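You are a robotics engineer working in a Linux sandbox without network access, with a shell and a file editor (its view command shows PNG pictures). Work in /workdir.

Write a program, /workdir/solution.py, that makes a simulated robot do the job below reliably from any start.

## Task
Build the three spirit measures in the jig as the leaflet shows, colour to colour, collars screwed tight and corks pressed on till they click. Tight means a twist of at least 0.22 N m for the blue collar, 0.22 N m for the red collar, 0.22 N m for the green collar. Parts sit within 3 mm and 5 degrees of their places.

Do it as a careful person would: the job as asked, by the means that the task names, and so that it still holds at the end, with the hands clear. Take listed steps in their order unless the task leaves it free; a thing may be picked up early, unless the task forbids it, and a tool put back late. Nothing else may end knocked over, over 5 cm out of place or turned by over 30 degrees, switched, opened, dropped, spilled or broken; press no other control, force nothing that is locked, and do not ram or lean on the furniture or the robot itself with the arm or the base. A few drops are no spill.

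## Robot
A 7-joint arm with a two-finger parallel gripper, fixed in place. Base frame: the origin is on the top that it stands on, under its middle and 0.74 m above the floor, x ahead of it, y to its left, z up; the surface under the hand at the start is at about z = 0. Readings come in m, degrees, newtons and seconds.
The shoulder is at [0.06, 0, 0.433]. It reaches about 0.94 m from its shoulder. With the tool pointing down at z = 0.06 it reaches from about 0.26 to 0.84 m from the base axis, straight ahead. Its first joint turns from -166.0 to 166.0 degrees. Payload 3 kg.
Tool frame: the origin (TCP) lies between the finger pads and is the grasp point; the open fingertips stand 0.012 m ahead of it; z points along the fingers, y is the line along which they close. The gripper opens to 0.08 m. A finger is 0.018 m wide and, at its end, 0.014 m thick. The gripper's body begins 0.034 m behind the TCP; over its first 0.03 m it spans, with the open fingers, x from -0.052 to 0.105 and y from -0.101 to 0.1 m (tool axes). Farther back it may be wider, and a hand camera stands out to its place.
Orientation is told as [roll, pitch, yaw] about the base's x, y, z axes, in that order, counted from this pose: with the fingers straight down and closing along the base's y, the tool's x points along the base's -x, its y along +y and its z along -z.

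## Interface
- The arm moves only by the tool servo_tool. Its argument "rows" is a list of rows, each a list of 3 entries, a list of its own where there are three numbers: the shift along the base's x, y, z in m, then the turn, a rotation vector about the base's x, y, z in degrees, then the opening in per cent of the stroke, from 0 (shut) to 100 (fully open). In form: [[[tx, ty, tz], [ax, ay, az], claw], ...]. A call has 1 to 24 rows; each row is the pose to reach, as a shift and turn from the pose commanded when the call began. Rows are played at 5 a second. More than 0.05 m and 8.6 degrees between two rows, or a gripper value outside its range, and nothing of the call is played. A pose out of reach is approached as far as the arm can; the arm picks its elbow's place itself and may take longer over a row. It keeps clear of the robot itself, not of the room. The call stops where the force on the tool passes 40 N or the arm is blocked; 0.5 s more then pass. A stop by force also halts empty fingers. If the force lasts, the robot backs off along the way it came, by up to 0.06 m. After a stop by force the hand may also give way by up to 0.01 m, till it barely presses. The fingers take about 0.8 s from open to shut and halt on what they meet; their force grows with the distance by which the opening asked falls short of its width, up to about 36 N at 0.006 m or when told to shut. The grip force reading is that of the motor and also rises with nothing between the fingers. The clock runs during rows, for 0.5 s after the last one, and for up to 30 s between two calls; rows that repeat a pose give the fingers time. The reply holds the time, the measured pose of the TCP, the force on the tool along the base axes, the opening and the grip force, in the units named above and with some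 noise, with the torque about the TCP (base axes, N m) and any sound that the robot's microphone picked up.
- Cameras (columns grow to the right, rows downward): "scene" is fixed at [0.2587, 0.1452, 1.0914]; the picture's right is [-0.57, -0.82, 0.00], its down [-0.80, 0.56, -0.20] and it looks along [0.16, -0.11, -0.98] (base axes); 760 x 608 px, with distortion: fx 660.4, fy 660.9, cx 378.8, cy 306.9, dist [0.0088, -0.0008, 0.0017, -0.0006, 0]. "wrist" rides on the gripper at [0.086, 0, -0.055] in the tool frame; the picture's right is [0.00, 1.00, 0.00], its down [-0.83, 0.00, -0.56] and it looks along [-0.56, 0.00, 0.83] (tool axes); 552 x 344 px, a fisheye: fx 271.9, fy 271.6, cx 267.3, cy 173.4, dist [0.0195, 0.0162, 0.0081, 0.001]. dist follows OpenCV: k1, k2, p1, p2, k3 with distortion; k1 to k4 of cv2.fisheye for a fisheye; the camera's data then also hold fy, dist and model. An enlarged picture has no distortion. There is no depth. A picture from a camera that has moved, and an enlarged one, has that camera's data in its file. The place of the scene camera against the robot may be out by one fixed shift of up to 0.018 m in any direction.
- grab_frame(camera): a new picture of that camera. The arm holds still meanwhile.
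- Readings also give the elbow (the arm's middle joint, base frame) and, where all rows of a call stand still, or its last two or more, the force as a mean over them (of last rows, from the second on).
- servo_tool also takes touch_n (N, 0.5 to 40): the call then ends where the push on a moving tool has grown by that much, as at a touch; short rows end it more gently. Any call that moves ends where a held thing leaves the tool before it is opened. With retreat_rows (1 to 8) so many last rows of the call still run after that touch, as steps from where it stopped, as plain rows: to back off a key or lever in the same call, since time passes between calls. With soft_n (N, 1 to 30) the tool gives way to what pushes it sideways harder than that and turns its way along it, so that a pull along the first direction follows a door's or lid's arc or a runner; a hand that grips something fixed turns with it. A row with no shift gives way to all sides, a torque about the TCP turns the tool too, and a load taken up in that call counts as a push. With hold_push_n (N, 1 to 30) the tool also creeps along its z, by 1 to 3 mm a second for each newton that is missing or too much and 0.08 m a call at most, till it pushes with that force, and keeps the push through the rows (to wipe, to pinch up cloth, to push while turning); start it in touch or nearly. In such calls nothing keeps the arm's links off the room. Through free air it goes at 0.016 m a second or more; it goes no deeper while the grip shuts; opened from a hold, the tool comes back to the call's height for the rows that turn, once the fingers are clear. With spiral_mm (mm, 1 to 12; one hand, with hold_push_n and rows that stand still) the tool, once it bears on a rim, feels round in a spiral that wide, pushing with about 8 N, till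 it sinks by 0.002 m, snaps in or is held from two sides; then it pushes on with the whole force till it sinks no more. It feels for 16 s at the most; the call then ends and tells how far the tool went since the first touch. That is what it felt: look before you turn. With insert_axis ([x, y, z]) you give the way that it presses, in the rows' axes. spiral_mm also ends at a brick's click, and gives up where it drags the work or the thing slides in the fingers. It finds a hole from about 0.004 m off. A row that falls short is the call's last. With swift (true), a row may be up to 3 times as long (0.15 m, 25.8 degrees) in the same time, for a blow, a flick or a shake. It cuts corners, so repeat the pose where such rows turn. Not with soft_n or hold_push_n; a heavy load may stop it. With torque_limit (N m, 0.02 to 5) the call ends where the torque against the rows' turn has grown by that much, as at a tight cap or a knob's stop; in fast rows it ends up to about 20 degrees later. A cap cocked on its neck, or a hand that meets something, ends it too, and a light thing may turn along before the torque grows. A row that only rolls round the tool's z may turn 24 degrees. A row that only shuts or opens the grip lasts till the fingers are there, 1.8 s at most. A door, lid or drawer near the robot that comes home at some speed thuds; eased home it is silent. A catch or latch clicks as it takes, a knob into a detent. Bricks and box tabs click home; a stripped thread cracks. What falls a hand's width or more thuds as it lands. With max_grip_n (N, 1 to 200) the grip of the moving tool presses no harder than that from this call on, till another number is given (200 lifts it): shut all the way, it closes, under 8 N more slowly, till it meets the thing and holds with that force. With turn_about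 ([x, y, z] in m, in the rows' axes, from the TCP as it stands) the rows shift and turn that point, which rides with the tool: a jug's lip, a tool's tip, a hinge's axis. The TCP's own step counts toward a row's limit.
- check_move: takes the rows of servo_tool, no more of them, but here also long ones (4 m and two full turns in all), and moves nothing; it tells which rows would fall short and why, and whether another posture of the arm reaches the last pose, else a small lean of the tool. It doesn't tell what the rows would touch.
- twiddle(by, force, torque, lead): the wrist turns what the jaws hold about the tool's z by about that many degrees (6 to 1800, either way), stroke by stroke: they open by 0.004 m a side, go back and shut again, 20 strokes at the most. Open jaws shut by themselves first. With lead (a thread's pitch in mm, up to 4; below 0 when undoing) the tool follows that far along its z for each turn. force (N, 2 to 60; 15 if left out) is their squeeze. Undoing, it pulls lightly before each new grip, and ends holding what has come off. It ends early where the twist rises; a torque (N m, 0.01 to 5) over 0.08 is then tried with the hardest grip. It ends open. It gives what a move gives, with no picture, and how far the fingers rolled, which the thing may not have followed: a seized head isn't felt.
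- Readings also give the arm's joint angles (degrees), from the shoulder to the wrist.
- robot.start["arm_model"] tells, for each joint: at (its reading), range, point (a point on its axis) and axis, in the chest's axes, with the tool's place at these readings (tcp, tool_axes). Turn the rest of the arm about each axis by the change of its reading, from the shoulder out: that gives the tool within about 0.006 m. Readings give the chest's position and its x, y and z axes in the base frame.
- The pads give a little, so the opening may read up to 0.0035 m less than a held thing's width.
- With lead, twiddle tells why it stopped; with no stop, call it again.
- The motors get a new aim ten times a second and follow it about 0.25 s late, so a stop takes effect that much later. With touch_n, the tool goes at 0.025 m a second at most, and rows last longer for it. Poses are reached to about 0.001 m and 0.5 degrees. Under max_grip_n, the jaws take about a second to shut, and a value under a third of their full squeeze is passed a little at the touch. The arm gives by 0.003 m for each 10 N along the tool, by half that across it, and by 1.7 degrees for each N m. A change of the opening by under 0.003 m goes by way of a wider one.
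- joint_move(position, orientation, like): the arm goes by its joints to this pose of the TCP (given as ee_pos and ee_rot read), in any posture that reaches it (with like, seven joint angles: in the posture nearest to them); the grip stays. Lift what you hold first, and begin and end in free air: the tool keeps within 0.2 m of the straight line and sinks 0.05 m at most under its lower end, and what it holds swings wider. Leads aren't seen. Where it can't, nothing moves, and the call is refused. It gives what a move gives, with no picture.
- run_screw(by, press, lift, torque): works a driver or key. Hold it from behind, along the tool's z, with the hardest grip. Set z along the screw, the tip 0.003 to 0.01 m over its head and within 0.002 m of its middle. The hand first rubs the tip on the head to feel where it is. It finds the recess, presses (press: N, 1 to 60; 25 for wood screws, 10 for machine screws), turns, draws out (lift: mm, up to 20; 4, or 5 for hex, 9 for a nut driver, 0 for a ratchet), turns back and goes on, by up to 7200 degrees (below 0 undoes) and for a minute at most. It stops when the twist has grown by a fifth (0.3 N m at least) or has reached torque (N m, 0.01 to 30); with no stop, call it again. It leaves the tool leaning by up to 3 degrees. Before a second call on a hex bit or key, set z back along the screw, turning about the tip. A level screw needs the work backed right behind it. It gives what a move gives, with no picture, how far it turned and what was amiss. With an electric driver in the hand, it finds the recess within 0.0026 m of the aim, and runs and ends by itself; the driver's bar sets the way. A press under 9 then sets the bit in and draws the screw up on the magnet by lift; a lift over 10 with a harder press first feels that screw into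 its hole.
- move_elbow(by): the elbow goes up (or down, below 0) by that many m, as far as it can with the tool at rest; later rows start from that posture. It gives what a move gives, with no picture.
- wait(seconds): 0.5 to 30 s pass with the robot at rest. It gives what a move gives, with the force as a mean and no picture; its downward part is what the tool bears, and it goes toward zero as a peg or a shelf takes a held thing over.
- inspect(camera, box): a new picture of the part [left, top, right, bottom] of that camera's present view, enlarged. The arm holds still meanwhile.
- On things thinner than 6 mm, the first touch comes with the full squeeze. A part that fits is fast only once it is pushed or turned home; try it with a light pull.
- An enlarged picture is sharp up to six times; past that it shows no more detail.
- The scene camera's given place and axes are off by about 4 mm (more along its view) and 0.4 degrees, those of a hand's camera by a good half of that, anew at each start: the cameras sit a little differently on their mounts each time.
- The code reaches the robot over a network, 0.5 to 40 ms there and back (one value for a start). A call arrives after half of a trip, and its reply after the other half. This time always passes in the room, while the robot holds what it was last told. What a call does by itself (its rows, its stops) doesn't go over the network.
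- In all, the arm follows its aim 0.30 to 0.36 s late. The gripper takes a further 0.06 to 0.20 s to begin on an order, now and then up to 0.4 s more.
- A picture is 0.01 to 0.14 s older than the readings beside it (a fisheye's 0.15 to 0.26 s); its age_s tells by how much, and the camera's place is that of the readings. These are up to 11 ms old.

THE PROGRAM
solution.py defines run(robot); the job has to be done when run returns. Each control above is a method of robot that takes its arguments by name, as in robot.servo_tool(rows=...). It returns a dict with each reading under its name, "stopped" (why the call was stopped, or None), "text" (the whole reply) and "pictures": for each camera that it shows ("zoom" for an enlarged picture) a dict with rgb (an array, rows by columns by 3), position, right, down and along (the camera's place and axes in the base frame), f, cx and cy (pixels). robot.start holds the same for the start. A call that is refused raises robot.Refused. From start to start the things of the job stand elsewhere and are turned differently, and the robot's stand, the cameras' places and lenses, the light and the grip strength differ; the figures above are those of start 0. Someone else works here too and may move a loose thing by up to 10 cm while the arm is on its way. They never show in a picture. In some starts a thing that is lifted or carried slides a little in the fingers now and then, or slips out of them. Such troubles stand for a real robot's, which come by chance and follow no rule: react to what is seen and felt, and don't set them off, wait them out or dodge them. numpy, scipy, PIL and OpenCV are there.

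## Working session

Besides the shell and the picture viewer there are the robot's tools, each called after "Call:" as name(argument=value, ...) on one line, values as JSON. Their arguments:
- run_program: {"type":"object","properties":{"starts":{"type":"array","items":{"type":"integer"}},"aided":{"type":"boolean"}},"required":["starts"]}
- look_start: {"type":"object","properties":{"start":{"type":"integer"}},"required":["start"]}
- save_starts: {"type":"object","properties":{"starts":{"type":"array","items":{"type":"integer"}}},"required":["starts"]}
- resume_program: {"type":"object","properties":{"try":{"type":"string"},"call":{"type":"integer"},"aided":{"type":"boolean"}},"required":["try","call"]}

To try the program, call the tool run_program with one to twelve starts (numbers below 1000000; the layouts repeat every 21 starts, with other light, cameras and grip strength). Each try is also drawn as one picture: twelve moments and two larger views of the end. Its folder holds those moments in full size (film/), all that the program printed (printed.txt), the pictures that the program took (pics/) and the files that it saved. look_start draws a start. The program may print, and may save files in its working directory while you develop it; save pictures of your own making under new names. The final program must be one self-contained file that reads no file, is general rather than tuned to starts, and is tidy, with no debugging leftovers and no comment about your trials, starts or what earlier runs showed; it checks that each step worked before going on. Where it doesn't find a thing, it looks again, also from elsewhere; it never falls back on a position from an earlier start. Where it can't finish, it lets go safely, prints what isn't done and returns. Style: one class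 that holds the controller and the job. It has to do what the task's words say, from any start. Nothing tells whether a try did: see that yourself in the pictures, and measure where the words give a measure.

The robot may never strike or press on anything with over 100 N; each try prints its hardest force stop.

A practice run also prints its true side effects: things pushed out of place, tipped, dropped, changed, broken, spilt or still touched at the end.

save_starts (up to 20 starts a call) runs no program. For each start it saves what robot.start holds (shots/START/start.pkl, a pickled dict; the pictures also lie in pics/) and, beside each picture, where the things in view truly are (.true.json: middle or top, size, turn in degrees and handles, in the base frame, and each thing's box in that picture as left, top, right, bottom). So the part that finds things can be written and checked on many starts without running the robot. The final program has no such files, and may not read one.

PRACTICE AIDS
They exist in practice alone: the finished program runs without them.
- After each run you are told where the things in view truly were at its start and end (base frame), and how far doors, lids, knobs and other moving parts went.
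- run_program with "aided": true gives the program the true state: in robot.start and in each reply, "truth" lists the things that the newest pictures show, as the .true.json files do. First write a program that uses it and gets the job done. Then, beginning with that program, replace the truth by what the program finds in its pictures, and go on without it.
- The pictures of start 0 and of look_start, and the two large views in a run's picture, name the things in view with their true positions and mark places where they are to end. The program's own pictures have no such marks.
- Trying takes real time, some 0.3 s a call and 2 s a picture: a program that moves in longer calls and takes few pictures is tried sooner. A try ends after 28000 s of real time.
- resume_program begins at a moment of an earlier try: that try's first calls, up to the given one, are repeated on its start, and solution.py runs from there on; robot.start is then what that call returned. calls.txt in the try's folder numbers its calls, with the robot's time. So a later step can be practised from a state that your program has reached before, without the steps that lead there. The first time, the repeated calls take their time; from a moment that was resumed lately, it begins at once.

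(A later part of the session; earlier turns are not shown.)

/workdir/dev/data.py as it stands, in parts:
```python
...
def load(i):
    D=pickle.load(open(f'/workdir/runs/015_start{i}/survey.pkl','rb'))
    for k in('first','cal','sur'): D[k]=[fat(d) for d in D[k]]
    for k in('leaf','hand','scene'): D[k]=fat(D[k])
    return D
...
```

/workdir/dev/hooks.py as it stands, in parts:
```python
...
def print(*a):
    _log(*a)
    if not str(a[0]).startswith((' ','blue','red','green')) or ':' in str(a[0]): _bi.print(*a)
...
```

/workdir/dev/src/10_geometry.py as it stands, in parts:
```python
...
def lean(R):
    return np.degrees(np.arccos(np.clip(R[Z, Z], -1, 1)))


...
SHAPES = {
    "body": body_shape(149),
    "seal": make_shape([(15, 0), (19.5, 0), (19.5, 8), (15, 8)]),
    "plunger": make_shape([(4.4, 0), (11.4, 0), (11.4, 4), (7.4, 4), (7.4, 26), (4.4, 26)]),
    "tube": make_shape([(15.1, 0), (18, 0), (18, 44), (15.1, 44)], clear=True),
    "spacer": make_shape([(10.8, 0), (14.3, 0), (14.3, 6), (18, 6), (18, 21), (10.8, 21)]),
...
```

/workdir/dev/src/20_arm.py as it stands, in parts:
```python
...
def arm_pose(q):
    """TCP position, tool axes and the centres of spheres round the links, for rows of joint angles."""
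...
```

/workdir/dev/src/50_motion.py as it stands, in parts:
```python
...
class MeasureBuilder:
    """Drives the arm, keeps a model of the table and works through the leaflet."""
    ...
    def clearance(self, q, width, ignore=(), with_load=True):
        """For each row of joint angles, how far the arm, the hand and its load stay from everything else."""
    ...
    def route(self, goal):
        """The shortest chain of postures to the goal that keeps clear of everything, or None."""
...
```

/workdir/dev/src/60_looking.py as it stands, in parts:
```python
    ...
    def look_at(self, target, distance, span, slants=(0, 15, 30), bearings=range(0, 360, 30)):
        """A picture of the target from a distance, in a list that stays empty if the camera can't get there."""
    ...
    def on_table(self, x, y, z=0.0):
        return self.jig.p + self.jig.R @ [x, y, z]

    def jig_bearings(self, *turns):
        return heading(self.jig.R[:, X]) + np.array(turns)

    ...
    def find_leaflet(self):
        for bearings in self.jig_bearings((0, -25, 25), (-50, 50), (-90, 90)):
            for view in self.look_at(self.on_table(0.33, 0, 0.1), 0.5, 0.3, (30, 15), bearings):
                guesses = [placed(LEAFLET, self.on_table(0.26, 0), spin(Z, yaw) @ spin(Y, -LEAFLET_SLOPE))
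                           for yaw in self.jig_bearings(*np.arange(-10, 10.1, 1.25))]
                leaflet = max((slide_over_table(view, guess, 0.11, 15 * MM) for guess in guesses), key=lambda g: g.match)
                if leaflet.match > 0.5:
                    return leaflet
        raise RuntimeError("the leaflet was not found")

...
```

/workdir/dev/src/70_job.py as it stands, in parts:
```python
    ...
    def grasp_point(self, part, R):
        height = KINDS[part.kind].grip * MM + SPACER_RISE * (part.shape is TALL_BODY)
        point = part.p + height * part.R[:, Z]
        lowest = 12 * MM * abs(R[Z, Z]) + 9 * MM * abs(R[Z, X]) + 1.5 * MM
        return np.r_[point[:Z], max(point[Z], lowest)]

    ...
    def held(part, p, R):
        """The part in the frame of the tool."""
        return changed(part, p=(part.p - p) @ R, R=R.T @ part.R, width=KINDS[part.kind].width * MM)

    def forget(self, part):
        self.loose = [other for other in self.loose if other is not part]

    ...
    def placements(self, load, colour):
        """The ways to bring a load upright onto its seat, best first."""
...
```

```bash
cd /workdir/dev && cat src/70_job.py hooks.py build.py
```

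```text
    # ------------------------------------------------------------ picking up

    def seat_of(self, kind, colour):
        """The part at its place in the measure of that colour."""
        if kind == "body":
            return make_part(kind, colour, self.on_table(0, SOCKET_Y[colour] * MM, JIG_FLOOR), self.jig.R)
        body = self.stacks[colour][0]
        height = KINDS[kind].seat * MM + SPACER_RISE * (colour == "red" and kind in ("spacer", "collar", "cork"))
        return make_part(kind, colour, body.p + height * body.R[:, Z], body.R)

    def grasp_point(self, part, R):
        height = KINDS[part.kind].grip * MM + SPACER_RISE * (part.shape is TALL_BODY)
        point = part.p + height * part.R[:, Z]
        lowest = 12 * MM * abs(R[Z, Z]) + 9 * MM * abs(R[Z, X]) + 1.5 * MM
        return np.r_[point[:Z], max(point[Z], lowest)]

    def grasps(self, part, colour):
        """The ways to take a part off the table, best first."""
        width = (KINDS[part.kind].width + 18) * MM
        ranked = []
        for tilts in ((0,), (12, -12), (22, -20), (32, 42)):
            options = []
            for tilt in tilts:
                for yaw in range(0, 360, 10):
                    R = tool_axes(yaw, tilt)
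                    p = self.grasp_point(part, R)
                    back = max(part.shape.height + 0.045 - p[Z], 0.075 - p[Z]) / -R[Z, Z]
                    path = [(p - share * back * R[:, Z], R) for share in (1, 0.5, 0)]
                    options.append(Record(path=path, cost=abs(tilt) / 10, width=width))
            ranked = sorted(ranked + self.rank(options, width, [part]), key=lambda option: option.cost)
            if ranked and ranked[0].cost < 2 + abs(tilts[0]) / 10:
                break
        if part.kind == "body":
            for option in ranked:
                onward = self.placements(self.held(part, *option.path[-1]), colour)
                option.cost += onward[0].cost if onward else 20
        return sorted(ranked, key=lambda option: option.cost)

    @staticmethod
    def held(part, p, R):
        """The part in the frame of the tool."""
        return changed(part, p=(part.p - p) @ R, R=R.T @ part.R, width=KINDS[part.kind].width * MM)

    def forget(self, part):
        self.loose = [other for other in self.loose if other is not part]

    def choose_part(self, kind, colour):
        """A loose part of that kind; the table is searched again if none is known."""
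        for slants in ((0, 15, 30), (30, 15), None):
            parts = [part for part in self.loose if part.kind == kind and part.colour in (None, colour)]
            if parts:
                return min(parts, key=lambda part: np.linalg.norm(part.p - self.jig.p) - part.score)
            if slants:
                self.update_loose(self.survey(slants))
        raise RuntimeError(f"no {kind} was found")

    def sight_part(self, part):
        """The part as a close picture shows it, or None if it isn't there."""
        view = self.zoom(part.p + UP * min(part.shape.height, 0.1) / 2, 0.04 + part.shape.height / 4)
        others = self.fixtures + [other for other in self.parts() if other is not part
                                  and np.linalg.norm(other.p - part.p) < 0.15]
        seen = recognise([view], part.p, 0.014, others)
        if (seen.kind, seen.colour) != (part.kind, part.colour) or seen.score < 0.3:
            return None
        seen = fit_pose([view], seen, [2 * MM, 2 * MM, 0, 0, 0, 3 * (part.kind == "body")], 8, others=others)
        return seen if seen.support > 0.35 else None

    def fetch(self, kind, colour):
        """Picks up a part of that kind, looking for it again whenever it isn't where it was."""
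        for _ in range(5):
            part = self.choose_part(kind, colour)
            way = self.go_to_best(self.grasps(part, colour))
            if way is None:
                raise RuntimeError(f"the {kind} is out of reach")
            self.set_opening(way.width)
            seen = self.sight_part(part)
            if seen is not None:
                self.forget(part)
                self.loose.append(seen)
                return self.grasp(seen, way)
            self.update_loose(self.look_at(part.p, 0.42, 0.2))
        raise RuntimeError(f"the {kind} was not found again")

    def grasp(self, part, way):
        (above, R), (planned, _) = way.path[0], way.path[-1]
        p = self.grasp_point(part, R)
        above = above + p - planned
        if np.linalg.norm(above - self.p) > 3 * MM:
            self.move(above, R)
        if self.servo(p + UP * MM, R, touch_n=10):
            raise RuntimeError(f"the fingers met something beside the {part.kind}")
        self.settle(p, R, 0.8 * MM)
        self.set_opening(0)
        load = self.held(part, self.p, self.R)
        if abs(self.width + MM - load.width) > 2.5 * MM:
            raise RuntimeError(f"the fingers missed the {part.kind}")
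        self.forget(part)
        self.load = changed(load, p=load.p * [1, 0, 1], width=self.width)
        self.move(above, R)

    # ------------------------------------------------------------ putting in place

    def descent(self, load, seat, R):
        """The TCP above the seat with the load clear of the measure, and as far down as the stem lets the hand go."""
        low = seat.p - R @ load.p
        if load.kind == "body":
            return low + 0.045 * UP, low
        body = self.stacks[seat.socket][0]
        tip = body.p + body.shape.height * body.R[:, Z]
        stem = np.linspace(tip, tip - 0.07 * body.R[:, Z], 15)
        lifts = np.arange(0, tip[Z] - seat.p[Z] + 0.02, 0.5 * MM)[:, None] * body.R[:, Z]
        gaps = gap_to_boxes((stem - (low + lifts)[:, None]) @ R, hand_boxes(0)[:6]).min(axis=1)
        blocked = np.flatnonzero(gaps < 2.5 * MM)
        return low + lifts[-1], low + lifts[blocked[-1] + 1 if len(blocked) else 0]

    def placements(self, load, colour):
        """The ways to bring a load upright onto its seat, best first."""
        seat = changed(self.seat_of(load.kind, colour), socket=colour)
        options = []
        for yaw in range(0, 360, 180 if load.kind == "body" else 10):
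            R = seat.R @ spin(Z, yaw) @ load.R.T
            above, low = self.descent(load, seat, R)
            path = [(p, R) for p in np.linspace(above, low, 3)]
            options.append(Record(path=path, cost=(low + R @ load.p - seat.p)[Z] / 0.03, yaw=yaw))
        return self.rank(options, load.width + 10 * MM, self.stacks[colour], with_load=False)

    def measure_load(self, view):
        """Corrects the load's pose in the fingers, in case it has slid."""
        in_tool = changed(view, eye=(view.eye - self.p) @ self.R, axes=self.R.T @ view.axes,
                          hand=(ORIGIN, UPRIGHT, self.width))
        doubt = [2 * MM, 0.5 * MM, 2 * MM, 1, 3, 3 * (self.load.kind == "body")]
        fit = fit_pose([in_tool], self.load, doubt, 25)
        if fit.support < 0.35:
            raise RuntimeError(f"the {fit.kind} was not seen in the fingers")
        self.load = fit

    def measure_body(self, view, colour):
        stack = self.stacks[colour]
        others = [part for part in self.parts() if part is not stack[0] and np.linalg.norm(part.p - stack[0].p) < 0.17]
        if self.load is not None:
            others.append(changed(self.load, p=self.p + self.R @ self.load.p, R=self.R @ self.load.R))
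        fit = fit_pose([view], stack[0], [0.7 * MM, 0.7 * MM, 0, 0.4, 0.4, 1], 8, others=others + [self.jig, self.stand])
        if fit.support < 0.3:
            raise RuntimeError(f"the {colour} body was not seen in its socket")
        stack[0] = fit

    def deliver(self, colour):
        """Carries the load to the measure of that colour and lets it down onto its seat."""
        kind = self.load.kind
        way = self.go_to_best(self.placements(self.load, colour))
        if way is None:
            raise RuntimeError(f"the {kind} can't be put in place as it is held")
        if kind == "body":
            self.measure_load(self.zoom(self.p + self.R @ self.load.p + 0.04 * UP, 0.075))
        else:
            view = self.zoom(self.p - 0.055 * UP, 0.065)
            self.measure_load(view)
            self.measure_body(view, colour)
        seat = changed(self.seat_of(kind, colour), socket=colour)
        R = seat.R @ spin(Z, way.yaw) @ self.load.R.T
        above, low = self.descent(self.load, seat, R)
        entry = above - (0.027 if kind == "body" else 0.016) * seat.R[:, Z]
        self.move(entry, R)
        self.settle(entry, R, 0.4 * MM)
        seats = np.linalg.norm(low + R @ self.load.p - seat.p) < MM
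        touched = self.servo(low - 2 * MM * seats * UP, R, 5 * MM, touch_n=5)
        short = (self.p - low)[Z]
        print(f"  {kind} touched {touched} short {short / MM:.1f} {self.reply.get('heard')}")
        if short > (7 if kind in ("collar", "cork") else 3) * MM:
            self.move(above, R)
            raise RuntimeError(f"the {kind} caught on its way down")
        if not seats:
            self.settle(low, R, 0.4 * MM)
        if kind == "cork":
            self.press_cork()
        width, self.load = self.load.width, None
        self.set_opening(width + 12 * MM)
        self.stacks[colour].append(seat)
        self.move(above, R)

    def press_cork(self):
        for _ in range(5):
            if self.reply.get("heard"):
                return
            self.servo(self.p - 1.2 * MM * UP)
            print("  cork", self.reply["contact_force"], self.reply.get("heard"))

    def check_seat(self, colour):
        """How far the top part of a measure sits above its place, and how far it leans."""
        stack = self.stacks[colour]
        part = stack[-1]
        view = self.zoom(middle_of(part) if part.kind != "body" else part.p + 0.06 * UP, 0.03 + part.shape.height / 3)
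        if part.kind == "body":
            fit = fit_pose([view], part, [MM, MM, 2 * MM, 2, 2, 3], 16, others=[self.jig, self.stand])
            self.measure_body(view, colour)
        else:
            fit = fit_pose([view], part, [0.7 * MM, 0.7 * MM, 3 * MM, 4, 4, 0], 16, others=stack[:-1])
        print(f"  seat {np.round((fit.p - part.p) / MM, 1)} lean {lean(fit.R):.1f} support {fit.support:.2f}")

    def tighten(self, colour):
        """Screws the collar down stroke by stroke until the twist has risen to the torque."""
        collar = self.seat_of("collar", colour)
        p = collar.p + (KINDS["collar"].grip + 3) * MM * UP
        width = (KINDS["collar"].width + 12) * MM
        yaws = np.arange(0, 360, 10)
        poses = [Record(path=[(p + 0.05 * UP, tool_axes(yaw)), (p - 3 * MM * UP, tool_axes(yaw))], cost=0, yaw=yaw) for yaw in yaws]
        free = {option.yaw for option in self.rank(poses, width, self.stacks[colour]) if option.gap > 6 * MM}
        options = []
        for pose in poses:
            stroke = next((turned for turned in range(0, 140, 10) if (pose.yaw - turned - 10) % 360 not in free), 140)
            if pose.yaw in free and stroke >= 40:
                options.append(changed(pose, cost=200 / stroke, stroke=stroke))
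        ranked = [option for option in self.rank(options, width, self.stacks[colour])
                  if option.joints[6] + option.stroke < JOINT_HIGH[6]]
        way = self.go_to_best(ranked)
        if way is None:
            raise RuntimeError("there is no room to turn the collar")
        R, turned = way.path[0][1], 0
        self.set_opening(width)
        while turned < 2200:
            self.move(p, R)
            self.settle(p, R, 0.5 * MM)
            self.note(self.robot.twiddle(by=way.stroke, force=20, torque=COLLAR_TORQUE, lead=THREAD_PITCH))
            text = self.reply["text"]
            print("  twiddle", way.stroke, self.p, self.reply["ee_rot"], self.reply["torque"], self.width, [l for l in text.split("\n") if "roll" in l or "stop" in l])
            turned += way.stroke
            p[Z] = max(p[Z] - way.stroke / 360 * THREAD_PITCH * MM, collar.p[Z] + KINDS["collar"].grip * MM)
            self.opening = self.width
            if "rose to the torque" in text:
                self.move(self.p + 0.05 * UP)
                return
        raise RuntimeError("the collar did not get tight")

    # ------------------------------------------------------------ the job

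    def add_part(self, kind, colour):
        self.fetch(kind, colour)
        self.deliver(colour)
        if kind == "collar":
            self.tighten(colour)
        self.check_seat(colour)

    def run(self):
        self.take_stock()
        for kind, colours in LEAFLET_STEPS:
            for colour in colours:
                print(colour, kind, self.reply["t"])
                self.add_part(kind, colour)
        self.move(self.p + 0.05 * UP)


def run(robot):
    MeasureBuilder(robot).run()


# ======================= DEV HOOKS =======================
import pickle as _pk, time as _time, builtins as _bi, traceback as _tb, sys as _sys, os as _os
_LOG=open('log.txt','w'); _S=Record(n=0,k=0,t=0,t0=_time.time(),fits=[],b=None,pic=None)
def _log(*a): _bi.print(f'[{_S.n} {_S.t:.0f}]',*a,file=_LOG,flush=True)
def print(*a):
    _log(*a)
    if not str(a[0]).startswith((' ','blue','red','green')) or ':' in str(a[0]): _bi.print(*a)
class _Spy:
    def __init__(s,r): s.r=r; s.start=r.start; s.Refused=r.Refused
    def __getattr__(s,n):
        f=getattr(s.r,n)
        def g(**k):
            try: rep=f(**k)
            except s.r.Refused as e: _log('REFUSED',n,e); raise
            _S.n+=1; _S.t=rep.get('t',_S.t)
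            if n=='joint_move' and abs(np.array(rep['joint angles'])-k['like']).max()>12: _log('like',np.round(k['like']),rep['joint angles'])
            if rep.get('stopped') or rep.get('heard'): _log(n,'STOP',str(rep.get('stopped'))[:90],rep.get('heard'),rep.get('ee_pos'),rep.get('contact_force'),rep.get('gripper_width'))
            if 'short' in rep.get('text',''): _log(n,'SHORT',[l for l in rep['text'].split('\n') if 'short' in l],rep.get('joint angles'))
            return rep
        return g
_mv=make_view
def make_view(picture,hand=None):
    v=_mv(picture,hand); v.call=_S.n; return v
_fp=fit_pose
def fit_pose(views,thing,doubt,reach=10,spacing=1.2*MM,others=()):
    f=_fp(views,thing,doubt,reach,spacing,others); who=_sys._getframe(1).f_code.co_name; _S.k+=1
    kind=getattr(thing,'kind','jig')
    _log(f'    fit{_S.k:03d}',who,kind,'p',np.round(f.p*1e3,1),'d',np.round((f.p-thing.p)*1e3,1),'rot',np.round(turn_between(thing.R,f.R),1),'sup %.2f'%f.support,*( ['mount',np.round(f.mount*[1e3,1e3,1e3,1,1,1,100],2)] if f.mount.any() else []))
    ims=[]
    for v in views:
        _,uv,_n=edges_in_view(remounted(v,f.mount),f,max(spacing,1.5*MM),others); im=v.rgb.astype(np.uint8).copy()
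        for u in uv: cv2.circle(im,tuple(np.round(u).astype(int)),0,(255,255,0),-1)
        ims.append(im[:552,:552])
    try: cv2.imwrite(f'fit{_S.k:03d}.jpg',np.hstack(ims)[:,:,::-1],[cv2.IMWRITE_JPEG_QUALITY,92])
    except Exception: pass
    slim=lambda v:{k:x for k,x in vars(v).items() if k not in('rgb','smooth','grain')}
    st=lambda t:{k:x for k,x in vars(t).items() if k in('kind','colour','p','R','support','mount')}
    _S.fits.append(dict(k=_S.k,who=who,views=[slim(v) for v in views],init=st(thing),fit=st(f),others=[st(o) for o in others if hasattr(o,'kind')]))
    return f
_rec=recognise
def recognise(views,spot,radius,others,*a):
    r=_rec(views,spot,radius,others,*a)
    if _sys._getframe(1).f_code.co_name!='find_parts': _log('    recognise',r.kind,r.colour,'%.2f'%r.score,np.round((r.p-spot)*1e3,1))
    return r
_ul=MeasureBuilder.update_loose
def _u(s,*a):
    _ul(s,*a); _log('loose',len(s.loose),[(p.kind,p.colour,np.round(p.p[:2]*1e3).astype(int).tolist(),round(float(p.score),2)) for p in s.loose])
MeasureBuilder.update_loose=_u
_gb=MeasureBuilder.go_to_best
def _g(s,ranked):
    w=_gb(s,ranked); who=_sys._getframe(1).f_code.co_name
    if w is None: _log('    no way',who,len(ranked))
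    elif who!='look_at': _log('    way',who,len(ranked),'cost %.1f gap %.0f'%(w.cost,w.gap*1e3),'tilt %.0f'%lean(-w.path[0][1]),np.round(w.joints).astype(int))
    return w
MeasureBuilder.go_to_best=_g
def _state(s):
    def enc(t):
        d={k:x for k,x in vars(t).items() if k not in('shape','view')}; d['shape']=next(n for n,x in {**globals(),**SHAPES}.items() if x is t.shape); return d
    return dict(fixtures=[enc(f) for f in s.fixtures],loose=[enc(f) for f in s.loose],stacks={c:[enc(f) for f in v] for c,v in s.stacks.items()},mount=s.mount,lens=(s.lens.eye,s.lens.axes),opening=s.opening)
def _restore(s,D):
    dec=lambda d:Record(**{**d,'shape':{**globals(),**SHAPES}[d['shape']]})
    s.fixtures=[dec(f) for f in D['fixtures']]; s.jig=s.fixtures[0]; s.stand=s.fixtures[1]; s.loose=[dec(f) for f in D['loose']]; s.stacks={c:[dec(f) for f in v] for c,v in D['stacks'].items()}
    s.mount=D['mount']; s.lens=changed(s.lens,eye=D['lens'][0],axes=D['lens'][1]); s.opening=D['opening']
_ap=MeasureBuilder.add_part; _STATES={}
def _a(s,kind,colour):
    if RESUME and _S.skip:
        if (kind,colour)!=RESUME[1]: return True
        _S.skip=False
    _STATES[kind,colour]=(_S.n,_state(s)); _log('=====',colour,kind,'call',_S.n)
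    return _ap(s,kind,colour)
MeasureBuilder.add_part=_a
RESUME=None
#RESUME#
_S.skip=True
if RESUME:
    _S.n=RESUME[0]; MeasureBuilder.take_stock=lambda s:_restore(s,_pk.loads(RESUME[2]))
def run(robot):
    try:
        b=MeasureBuilder(_Spy(robot))
        (EXPERIMENT(b) if 'EXPERIMENT' in globals() else b.run())
    except Exception as e:
        _log(_tb.format_exc()); _bi.print('EXC',_S.n,repr(e),_tb.extract_tb(e.__traceback__)[-1][1:3])
    finally:
        _pk.dump(dict(fits=_S.fits,states=_STATES),open('dev.pkl','wb')); _bi.print('real %.0f s cpu %.0f'%(_time.time()-_S.t0,_time.process_time()))
import sys,glob,pickle
src=''.join(open(f).read() for f in sorted(glob.glob('/workdir/dev/src/*.py')))
a=sys.argv[1:]
if a[:1]!=['clean']:
    h=open('/workdir/dev/hooks.py').read()
    if len(a)>=3:
        n,st=pickle.load(open(f'/workdir/runs/{a[0]}/dev.pkl','rb'))['states'][a[1],a[2]]
        h=h.replace('#RESUME#',f'RESUME=({n},({a[1]!r},{a[2]!r}),{pickle.dumps(st)!r})'); print('resume',a[0],'call',n)
    src+=h
    if len(a) in(1,4): src+=open(a[-1]).read()
open('/workdir/solution.py','w').write(src); compile(src,'s','exec')
```

```bash
cd /workdir/dev && python - <<'E'
import re
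f='src/60_looking.py'; s=open(f).read()
s=s.replace("""        for bearings in self.jig_bearings((0, -25, 25), (-50, 50), (-90, 90)):
            for view in self.look_at(self.on_table(0.33, 0, 0.1), 0.5, 0.3, (30, 15), bearings):""","""        for turns in ((0, -25, 25), (-50, 50), (-90, 90)):
            for view in self.look_at(self.on_table(0.33, 0, 0.1), 0.5, 0.3, (30, 15), self.jig_bearings(*turns)):""")
open(f,'w').write(s)
E
python build.py
```

```text
(no output)
```

Call:
run_program(starts=[0])

```text
start 0: the program ran to its end; ended at 213 s after 101 calls; force stops 0; side effects: ms body rum is still touched; picture: runs/018_start0/film.png
truly, at the start (base frame, m): blue valve body middle [0.66, 0.263, 0.075], turned 61.0 degrees; seal ring middle [0.453, -0.079, 0.004], turned 134.0 degrees; plunger middle [0.832, 0.21, 0.013], turned 18.0 degrees; sight tube middle [0.273, -0.138, 0.022], turned -71.0 degrees; red valve body middle [0.614, 0.185, 0.082], turned -105.0 degrees; seal ring middle [0.563, 0.032, 0.004], turned 152.0 degrees; plunger middle [0.503, -0.003, 0.013], turned -3.0 degrees; sight tube middle [0.332, -0.256, 0.022], turned -150.0 degrees; spacer ring middle [0.171, -0.242, 0.011], turned 8.0 degrees; green valve body middle [0.697, 0.098, 0.075], turned 35.0 degrees; seal ring middle [0.486, 0.267, 0.004], turned 146.0 degrees; plunger middle [0.412, 0.194, 0.013], turned -152.0 degrees; sight tube middle [0.294, -0.326, 0.022], turned 22.0 degrees; blue collar middle [0.313, 0.169, 0.007], turned 29.0 degrees; blue cork middle [0.422, -0.171, 0.015], turned -133.0 degrees; red collar middle [0.532, -0.127, 0.007], turned 142.0 degrees
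truly, at the end (base frame, m): blue valve body middle [0.467, 0.092, 0.083], turned 44.0 degrees; seal ring middle [0.453, -0.079, 0.004], turned 134.0 degrees; plunger middle [0.832, 0.21, 0.013], turned 18.0 degrees; sight tube middle [0.273, -0.138, 0.022], turned -71.0 degrees; red valve body middle [0.399, 0.025, 0.09], turned -136.0 degrees; seal ring middle [0.563, 0.032, 0.004], turned 152.0 degrees; plunger middle [0.503, -0.003, 0.013], turned -3.0 degrees; spacer ring middle [0.171, -0.242, 0.011], turned 8.0 degrees; green valve body middle [0.549, -0.104, 0.236], turned -93.0 degrees; seal ring middle [0.486, 0.267, 0.004], turned 146.0 degrees; plunger middle [0.412, 0.194, 0.013], turned -152.0 degrees; blue collar middle [0.313, 0.169, 0.007], turned 29.0 degrees; blue cork middle [0.422, -0.171, 0.015], turned -133.0 degrees; red collar middle [0.532, -0.127, 0.007], turned 142.0 degrees; green cork middle [0.37, -0.194, 0.015], turned -164.0 degrees; leaflet middle [0.646, -0.222, 0.133], turned -135.0 degrees
EXC 100 RuntimeError("the body can't be put in place as it is held") (1022, 'deliver')
real 205 s cpu 84
```

```bash
cd /workdir && cat runs/018_start0/log.txt; ls runs/018_start0
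```

```text
[6 10]     fit001 find_jig jig p [399.8  27.8   0. ] d [-2.2  1.8  0. ] rot [ 0.   0.  -1.5] sup 0.78
[33 50] loose 19 [('spacer', None, [170, -241], 0.93), ('seal', None, [452, -77], 0.93), ('seal', None, [561, 34], 0.92), ('seal', None, [486, 269], 0.91), ('collar', 'blue', [311, 171], 0.89), ('collar', 'red', [533, -126], 0.85), ('collar', 'green', [143, -345], 0.82), ('body', 'red', [616, 187], 0.79), ('plunger', None, [413, 197], 0.78), ('body', 'blue', [661, 265], 0.76), ('plunger', None, [835, 212], 0.76), ('cork', 'blue', [422, -170], 0.76), ('cork', 'red', [401, -401], 0.74), ('cork', 'green', [369, -195], 0.72), ('plunger', None, [502, -3], 0.72), ('body', 'green', [698, 100], 0.67), ('tube', None, [274, -135], 0.66), ('tube', None, [296, -325], 0.64), ('tube', None, [332, -256], 0.59)]
[47 91]     fit002 calibrate jig p [399.3  24.5   0. ] d [-0.6 -3.2  0. ] rot [0.  0.  0.4] sup 0.77 mount [-1.03  1.96 -0.3  -0.06 -0.12 -0.36  0.48]
[47 91] blue body 90.6
[47 91] ===== blue body call 47
[49 103]     way fetch 30 cost 0.6 gap 29 tilt 0 [  19   37    6  102   -5   41 -173]
[52 106]     recognise body blue 0.83 [-1.6 -3.3  0. ]
[52 106]     fit003 sight_part body p [659.5 262.4   0. ] d [-0.1  0.4  0. ] rot [0.  0.  0.4] sup 0.66
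[60 126]     way deliver 2 cost 0.4 gap 99 tilt 0 [  13   10    0  153    0   16 -170]
[62 128]     fit004 measure_load body p [-2.000e-01  1.000e-01  1.255e+02] d [-0.   0.1  0.7] rot [ 0.2 -0.1 -0.1] sup 0.74
[65 132] servo_tool STOP stopped in row 6: the force on the tool changed by as much as was asked; the commanded pos None [0.4657, 0.0907, 0.1331] [-0.1, 0.6, 1.2] 0.0069
[65 132]   body touched True short -0.4 None
[69 136]     fit005 check_seat body p [465.6  91.3   7.9] d [-0.2  0.4 -0.1] rot [-0.   0.8 -1.4] sup 0.70
[69 136]     fit006 measure_body body p [466.2  91.3   8. ] d [0.4 0.4 0. ] rot [-0.   0.3  0.1] sup 0.70
[69 136]   seat [-0.2  0.4 -0.1] lean 0.8 support 0.70
[69 136] red body 136.1
[69 136] ===== red body call 69
[70 142]     way fetch 36 cost 0.7 gap 36 tilt 0 [  14   26    5  119   -4   35 -179]
[73 144]     recognise body red 0.75 [-2.6 -2.6  0. ]
[73 144]     fit007 sight_part body p [613.5 184.8   0. ] d [0.4 0.4 0. ] rot [0.  0.  1.2] sup 0.66
[80 162]     way deliver 2 cost 0.8 gap 40 tilt 0 [  25   -2  -22  167   -2   15 -164]
[82 164]     fit008 measure_load body p [1.000e-01 1.000e-01 1.407e+02] d [0.3 0.1 0.2] rot [ 0.2 -0.  -0.3] sup 0.72
[85 168] servo_tool STOP stopped in row 5: the force on the tool changed by as much as was asked; the commanded pos None [0.3986, 0.0255, 0.1485] [-0.5, -0.1, 1.3] 0.0071
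[85 168]   body touched True short -0.2 None
[89 172]     fit009 check_seat body p [398.4  24.9   7.9] d [-0.8  0.4 -0.1] rot [-0.1  0.2 -0.8] sup 0.72
[89 172]     fit010 measure_body body p [398.7  25.    8. ] d [-0.6  0.4  0. ] rot [-0.1  0.  -0. ] sup 0.71
[89 172]   seat [-0.8  0.4 -0.1] lean 0.2 support 0.72
[89 172] green body 171.9
[89 172] ===== green body call 89
[91 179]     way fetch 36 cost 2.0 gap 80 tilt 0 [  10   35   -2  105    1   40 -182]
[94 182]     recognise body green 0.81 [-1.6 -2.4  0. ]
[94 182]     fit011 sight_part body p [696.8  97.4   0. ] d [0.  0.2 0. ] rot [ 0.   0.  -0.1] sup 0.66
[100 212] REFUSED joint_move it found no way there; nothing moved
[100 212]     no way deliver 2
[100 212] Traceback (most recent call last):
  File "solution.py", line 1205, in run
    (EXPERIMENT(b) if 'EXPERIMENT' in globals() else b.run())
                                                     ~~~~~^^
  File "solution.py", line 1118, in run
    self.add_part(kind, colour)
    ~~~~~~~~~~~~~^^^^^^^^^^^^^^
  File "solution.py", line 1195, in _a
    return _ap(s,kind,colour)
  File "solution.py", line 1108, in add_part
    self.deliver(colour)
    ~~~~~~~~~~~~^^^^^^^^
  File "solution.py", line 1022, in deliver
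    raise RuntimeError(f"the {kind} can't be put in place as it is held")
RuntimeError: the body can't be put in place as it is held

calls.txt
dev.pkl
film
film.png
fit001.jpg
fit002.jpg
fit003.jpg
fit004.jpg
fit005.jpg
fit006.jpg
fit007.jpg
fit008.jpg
fit009.jpg
fit010.jpg
fit011.jpg
log.txt
pics
printed.txt
solution.py
```

View /workdir/runs/018_start0/film.png

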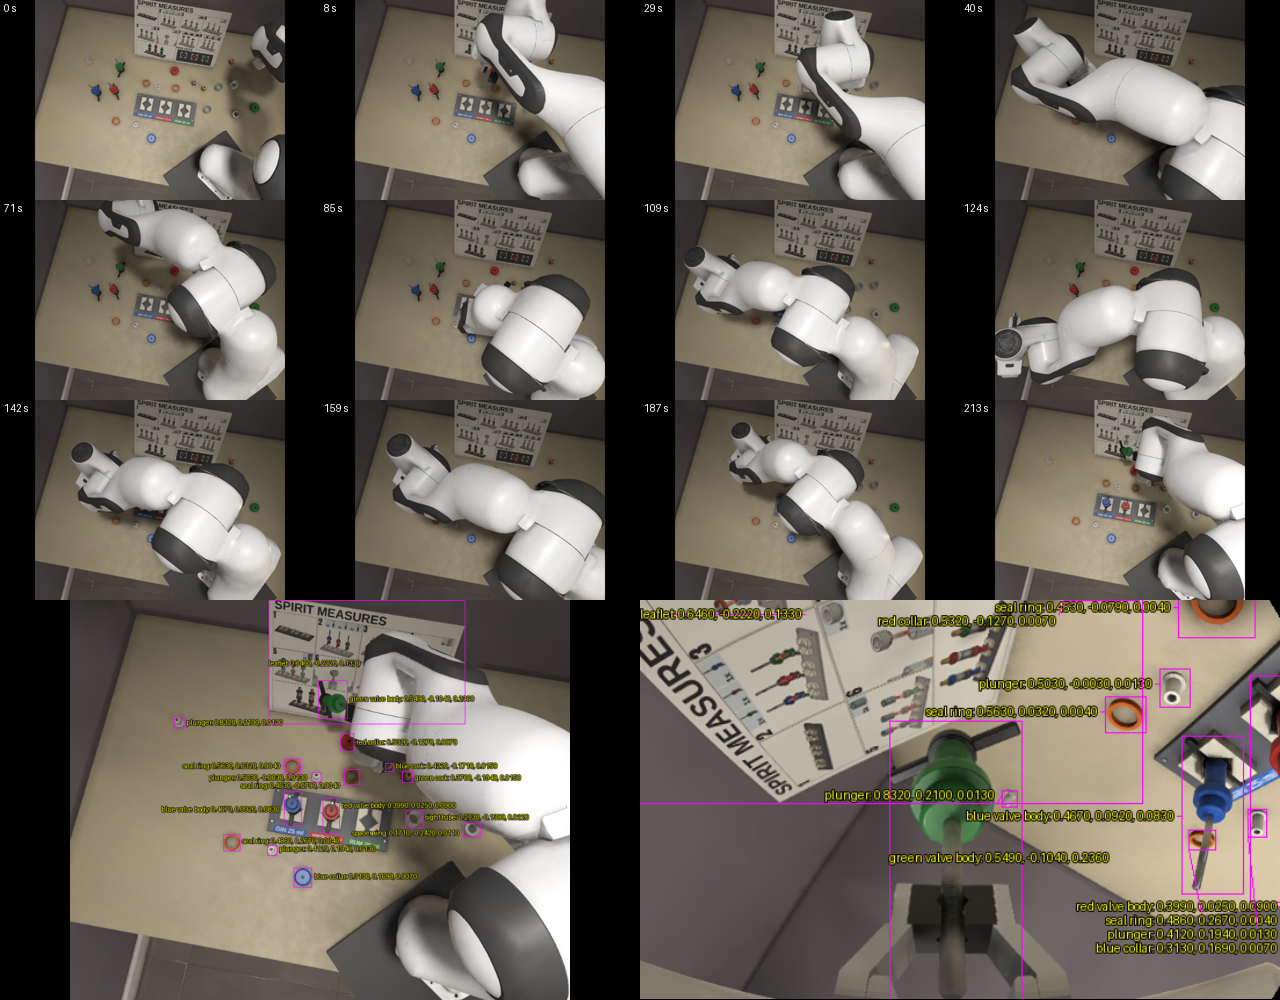

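```bash
cd /workdir && tail -8 runs/018_start0/calls.txt | cut -c1-400; cat dev/data.py
```

```text
93 181.6 s wait
94 181.6 s inspect
95 186.7 s servo_tool
96 187.8 s servo_tool
97 189.3 s servo_tool
98 190.8 s servo_tool
99 210.2 s joint_move
100 212.5 s joint_move
import sys,glob,pickle,os,time,json
src=''.join(open(f).read() for f in sorted(glob.glob('/workdir/dev/src/*.py')))
exec(compile(src,'all','exec'))
from util import save,tile
def fat(d):
    if d is None: return None
    v=make_view(dict(rgb=d['rgb'],position=d['eye'],right=d['axes'][:,0],down=d['axes'][:,1],along=d['axes'][:,2],f=d['focal'][0],fy=d['focal'][1],cx=d['centre'][0],cy=d['centre'][1],model=d['model'],dist=d['dist']),d['hand']); return v
def load(i):
    D=pickle.load(open(f'/workdir/runs/015_start{i}/survey.pkl','rb'))
    for k in('first','cal','sur'): D[k]=[fat(d) for d in D[k]]
    for k in('leaf','hand','scene'): D[k]=fat(D[k])
    return D
def draw(view,thing,spacing=1.2*MM,im=None,others=(),col=(255,255,0)):
    _,uv,n=edges_in_view(view,thing,spacing,others)
    if im is None: im=view.rgb.astype(np.uint8).copy()
    for u in uv: cv2.circle(im,tuple(np.round(u).astype(int)),0,col,-1)
    return im
CAM_EYE=np.array([.086,0,-.055]); a_=np.radians(34.1); CAM_AXES=np.array([[0,1,0],[-np.cos(a_),0,-np.sin(a_)],[-np.sin(a_),0,np.cos(a_)]]).T
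def retool(v):
    p,R,_=v.hand; return changed(v,eye=p+R@CAM_EYE,axes=R@CAM_AXES)
```

```bash
cd /workdir/runs/018_start0 && python -c "
import cv2,numpy as np
a=[cv2.imread(f'fit{i:03d}.jpg') for i in (3,4,5,7,8,9)]
print([x.shape for x in a])
a=[cv2.resize(x,(480,480)) for x in a]
cv2.imwrite('/tmp/a.png',np.vstack([np.hstack(a[:3]),np.hstack(a[3:])]))
b=cv2.imread('fit002.jpg');print(b.shape)
w=b.shape[1]//5
t=[b[:,i*w:(i+1)*w] for i in range(1,5)]
cv2.imwrite('/tmp/b.png',np.vstack([np.hstack(t[:2]),np.hstack(t[2:])]))
"
```

```text
[(552, 552, 3), (552, 552, 3), (552, 552, 3), (552, 552, 3), (552, 552, 3), (552, 552, 3)]
(552, 2760, 3)
```

View /tmp/a.png

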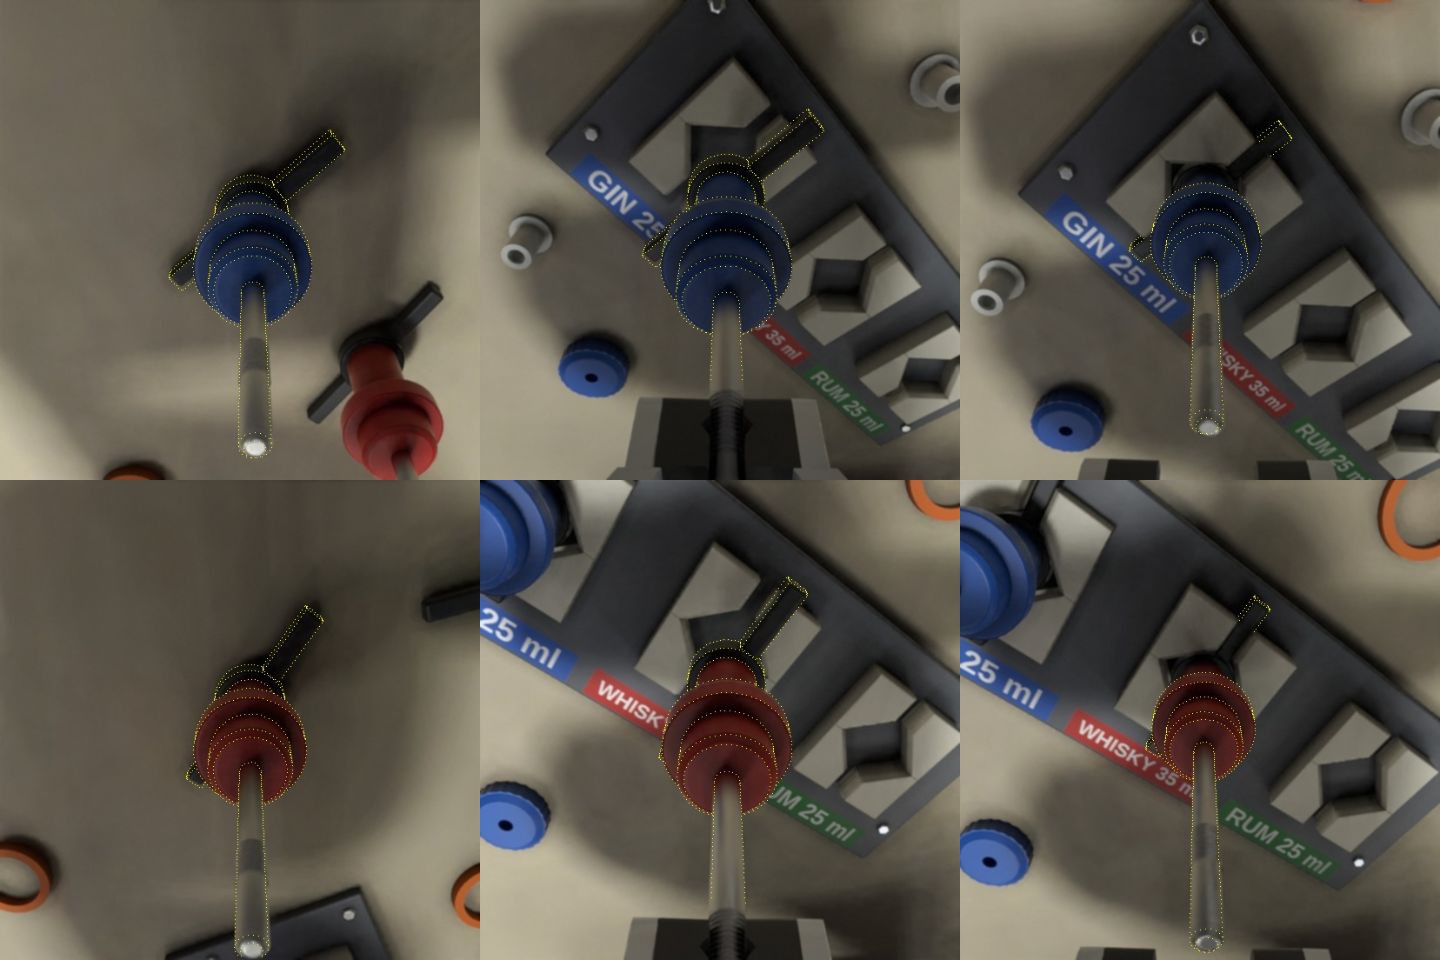

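View /tmp/b.png

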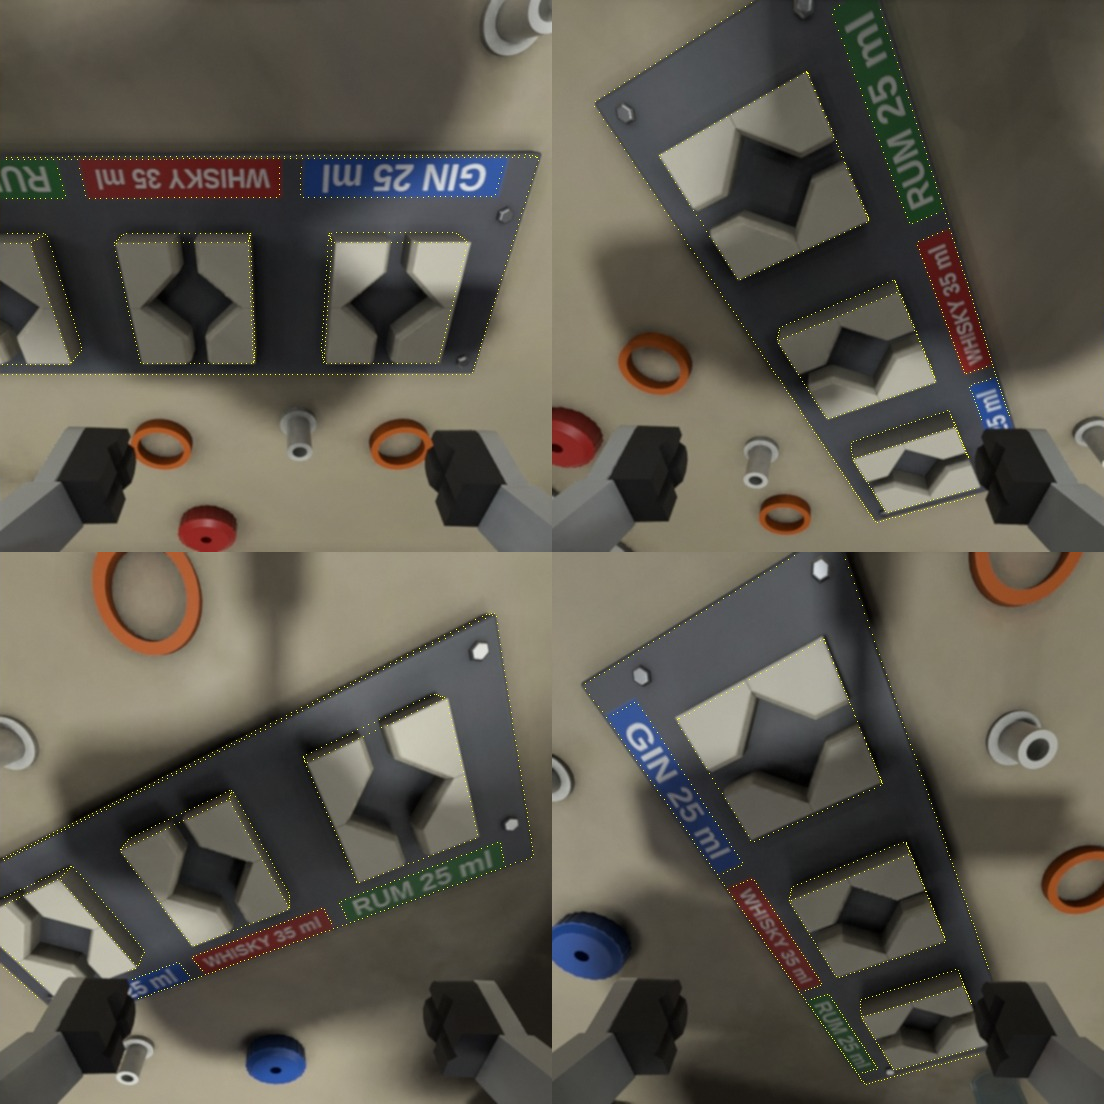

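```bash
cd /workdir/dev && cat > off.py <<'E'
from data import *
np.set_printoptions(precision=3,suppress=True,linewidth=200)
def builder(run,kind,colour):
    n,D=pickle.load(open(f'/workdir/runs/{run}/dev.pkl','rb'))['states'][kind,colour]
    s=MeasureBuilder.__new__(MeasureBuilder); s.random=np.random.default_rng(1); s.load=None
    dec=lambda d:Record(**{**d,'shape':{**globals(),**SHAPES}[d['shape']]})
    s.fixtures=[dec(f) for f in D['fixtures']]; s.jig=s.fixtures[0]; s.stand=s.fixtures[1]; s.loose=[dec(f) for f in D['loose']]; s.stacks={c:[dec(f) for f in v] for c,v in D['stacks'].items()}
    s.mount=D['mount']; s.lens=Record(eye=D['lens'][0],axes=D['lens'][1]); s.opening=D['opening']; s.width=s.opening
    s.joints=np.array([0,10,0,140,0,30,-45.])
    return s
def put(s,q):
    s.joints=np.array(q,float); (s.p,),(s.R,),_=arm_pose(s.joints[None])
E
cat > t1.py <<'E'
from off import *
s=builder('018_start0','body','green'); put(s,[10,35,-2,105,1,40,-182])
part=[p for p in s.loose if p.kind=='body'][0]
s.load=s.held(part,s.grasp_point(part,s.R),s.R); s.forget(part); s.width=.007
r=s.placements(s.load,'green')
for o in r:
    print(o.cost,o.gap,o.joints)
    t=time.time(); ch=s.route(o.joints); print(time.time()-t)
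    if ch is not None:
        for q in ch: p,R,_=arm_pose(q[None]); print('   ',q.round(),p[0],lean(-R[0]),s.clearance(q[None],s.width))
print(s.fixtures[3].p)
E
python t1.py
```

```text
1.6642164492346916 0.020955312426069725 [  26.869   17.198  -44.118  149.236 -146.58   -21.18   -68.   ]
23.841084480285645
1.7366971527471742 0.030904187414062076 [ -42.788   17.297   42.043  148.54   148.646  -21.56  -173.   ]
3.571470022201538
    [  10.   35.   -2.  105.    1.   40. -182.] [0.701 0.091 0.197] 0.5046526691281079 [0.084]
    [  -8.   -4.   14.  122.   19.   38. -203.] [0.662 0.078 0.496] 27.671638285112454 [0.184]
    [ -43.   17.   42.  149.  149.  -22. -173.] [ 0.333 -0.042  0.178] 0.5046526691266636 [0.031]
[ 0.582 -0.154  0.   ]
```

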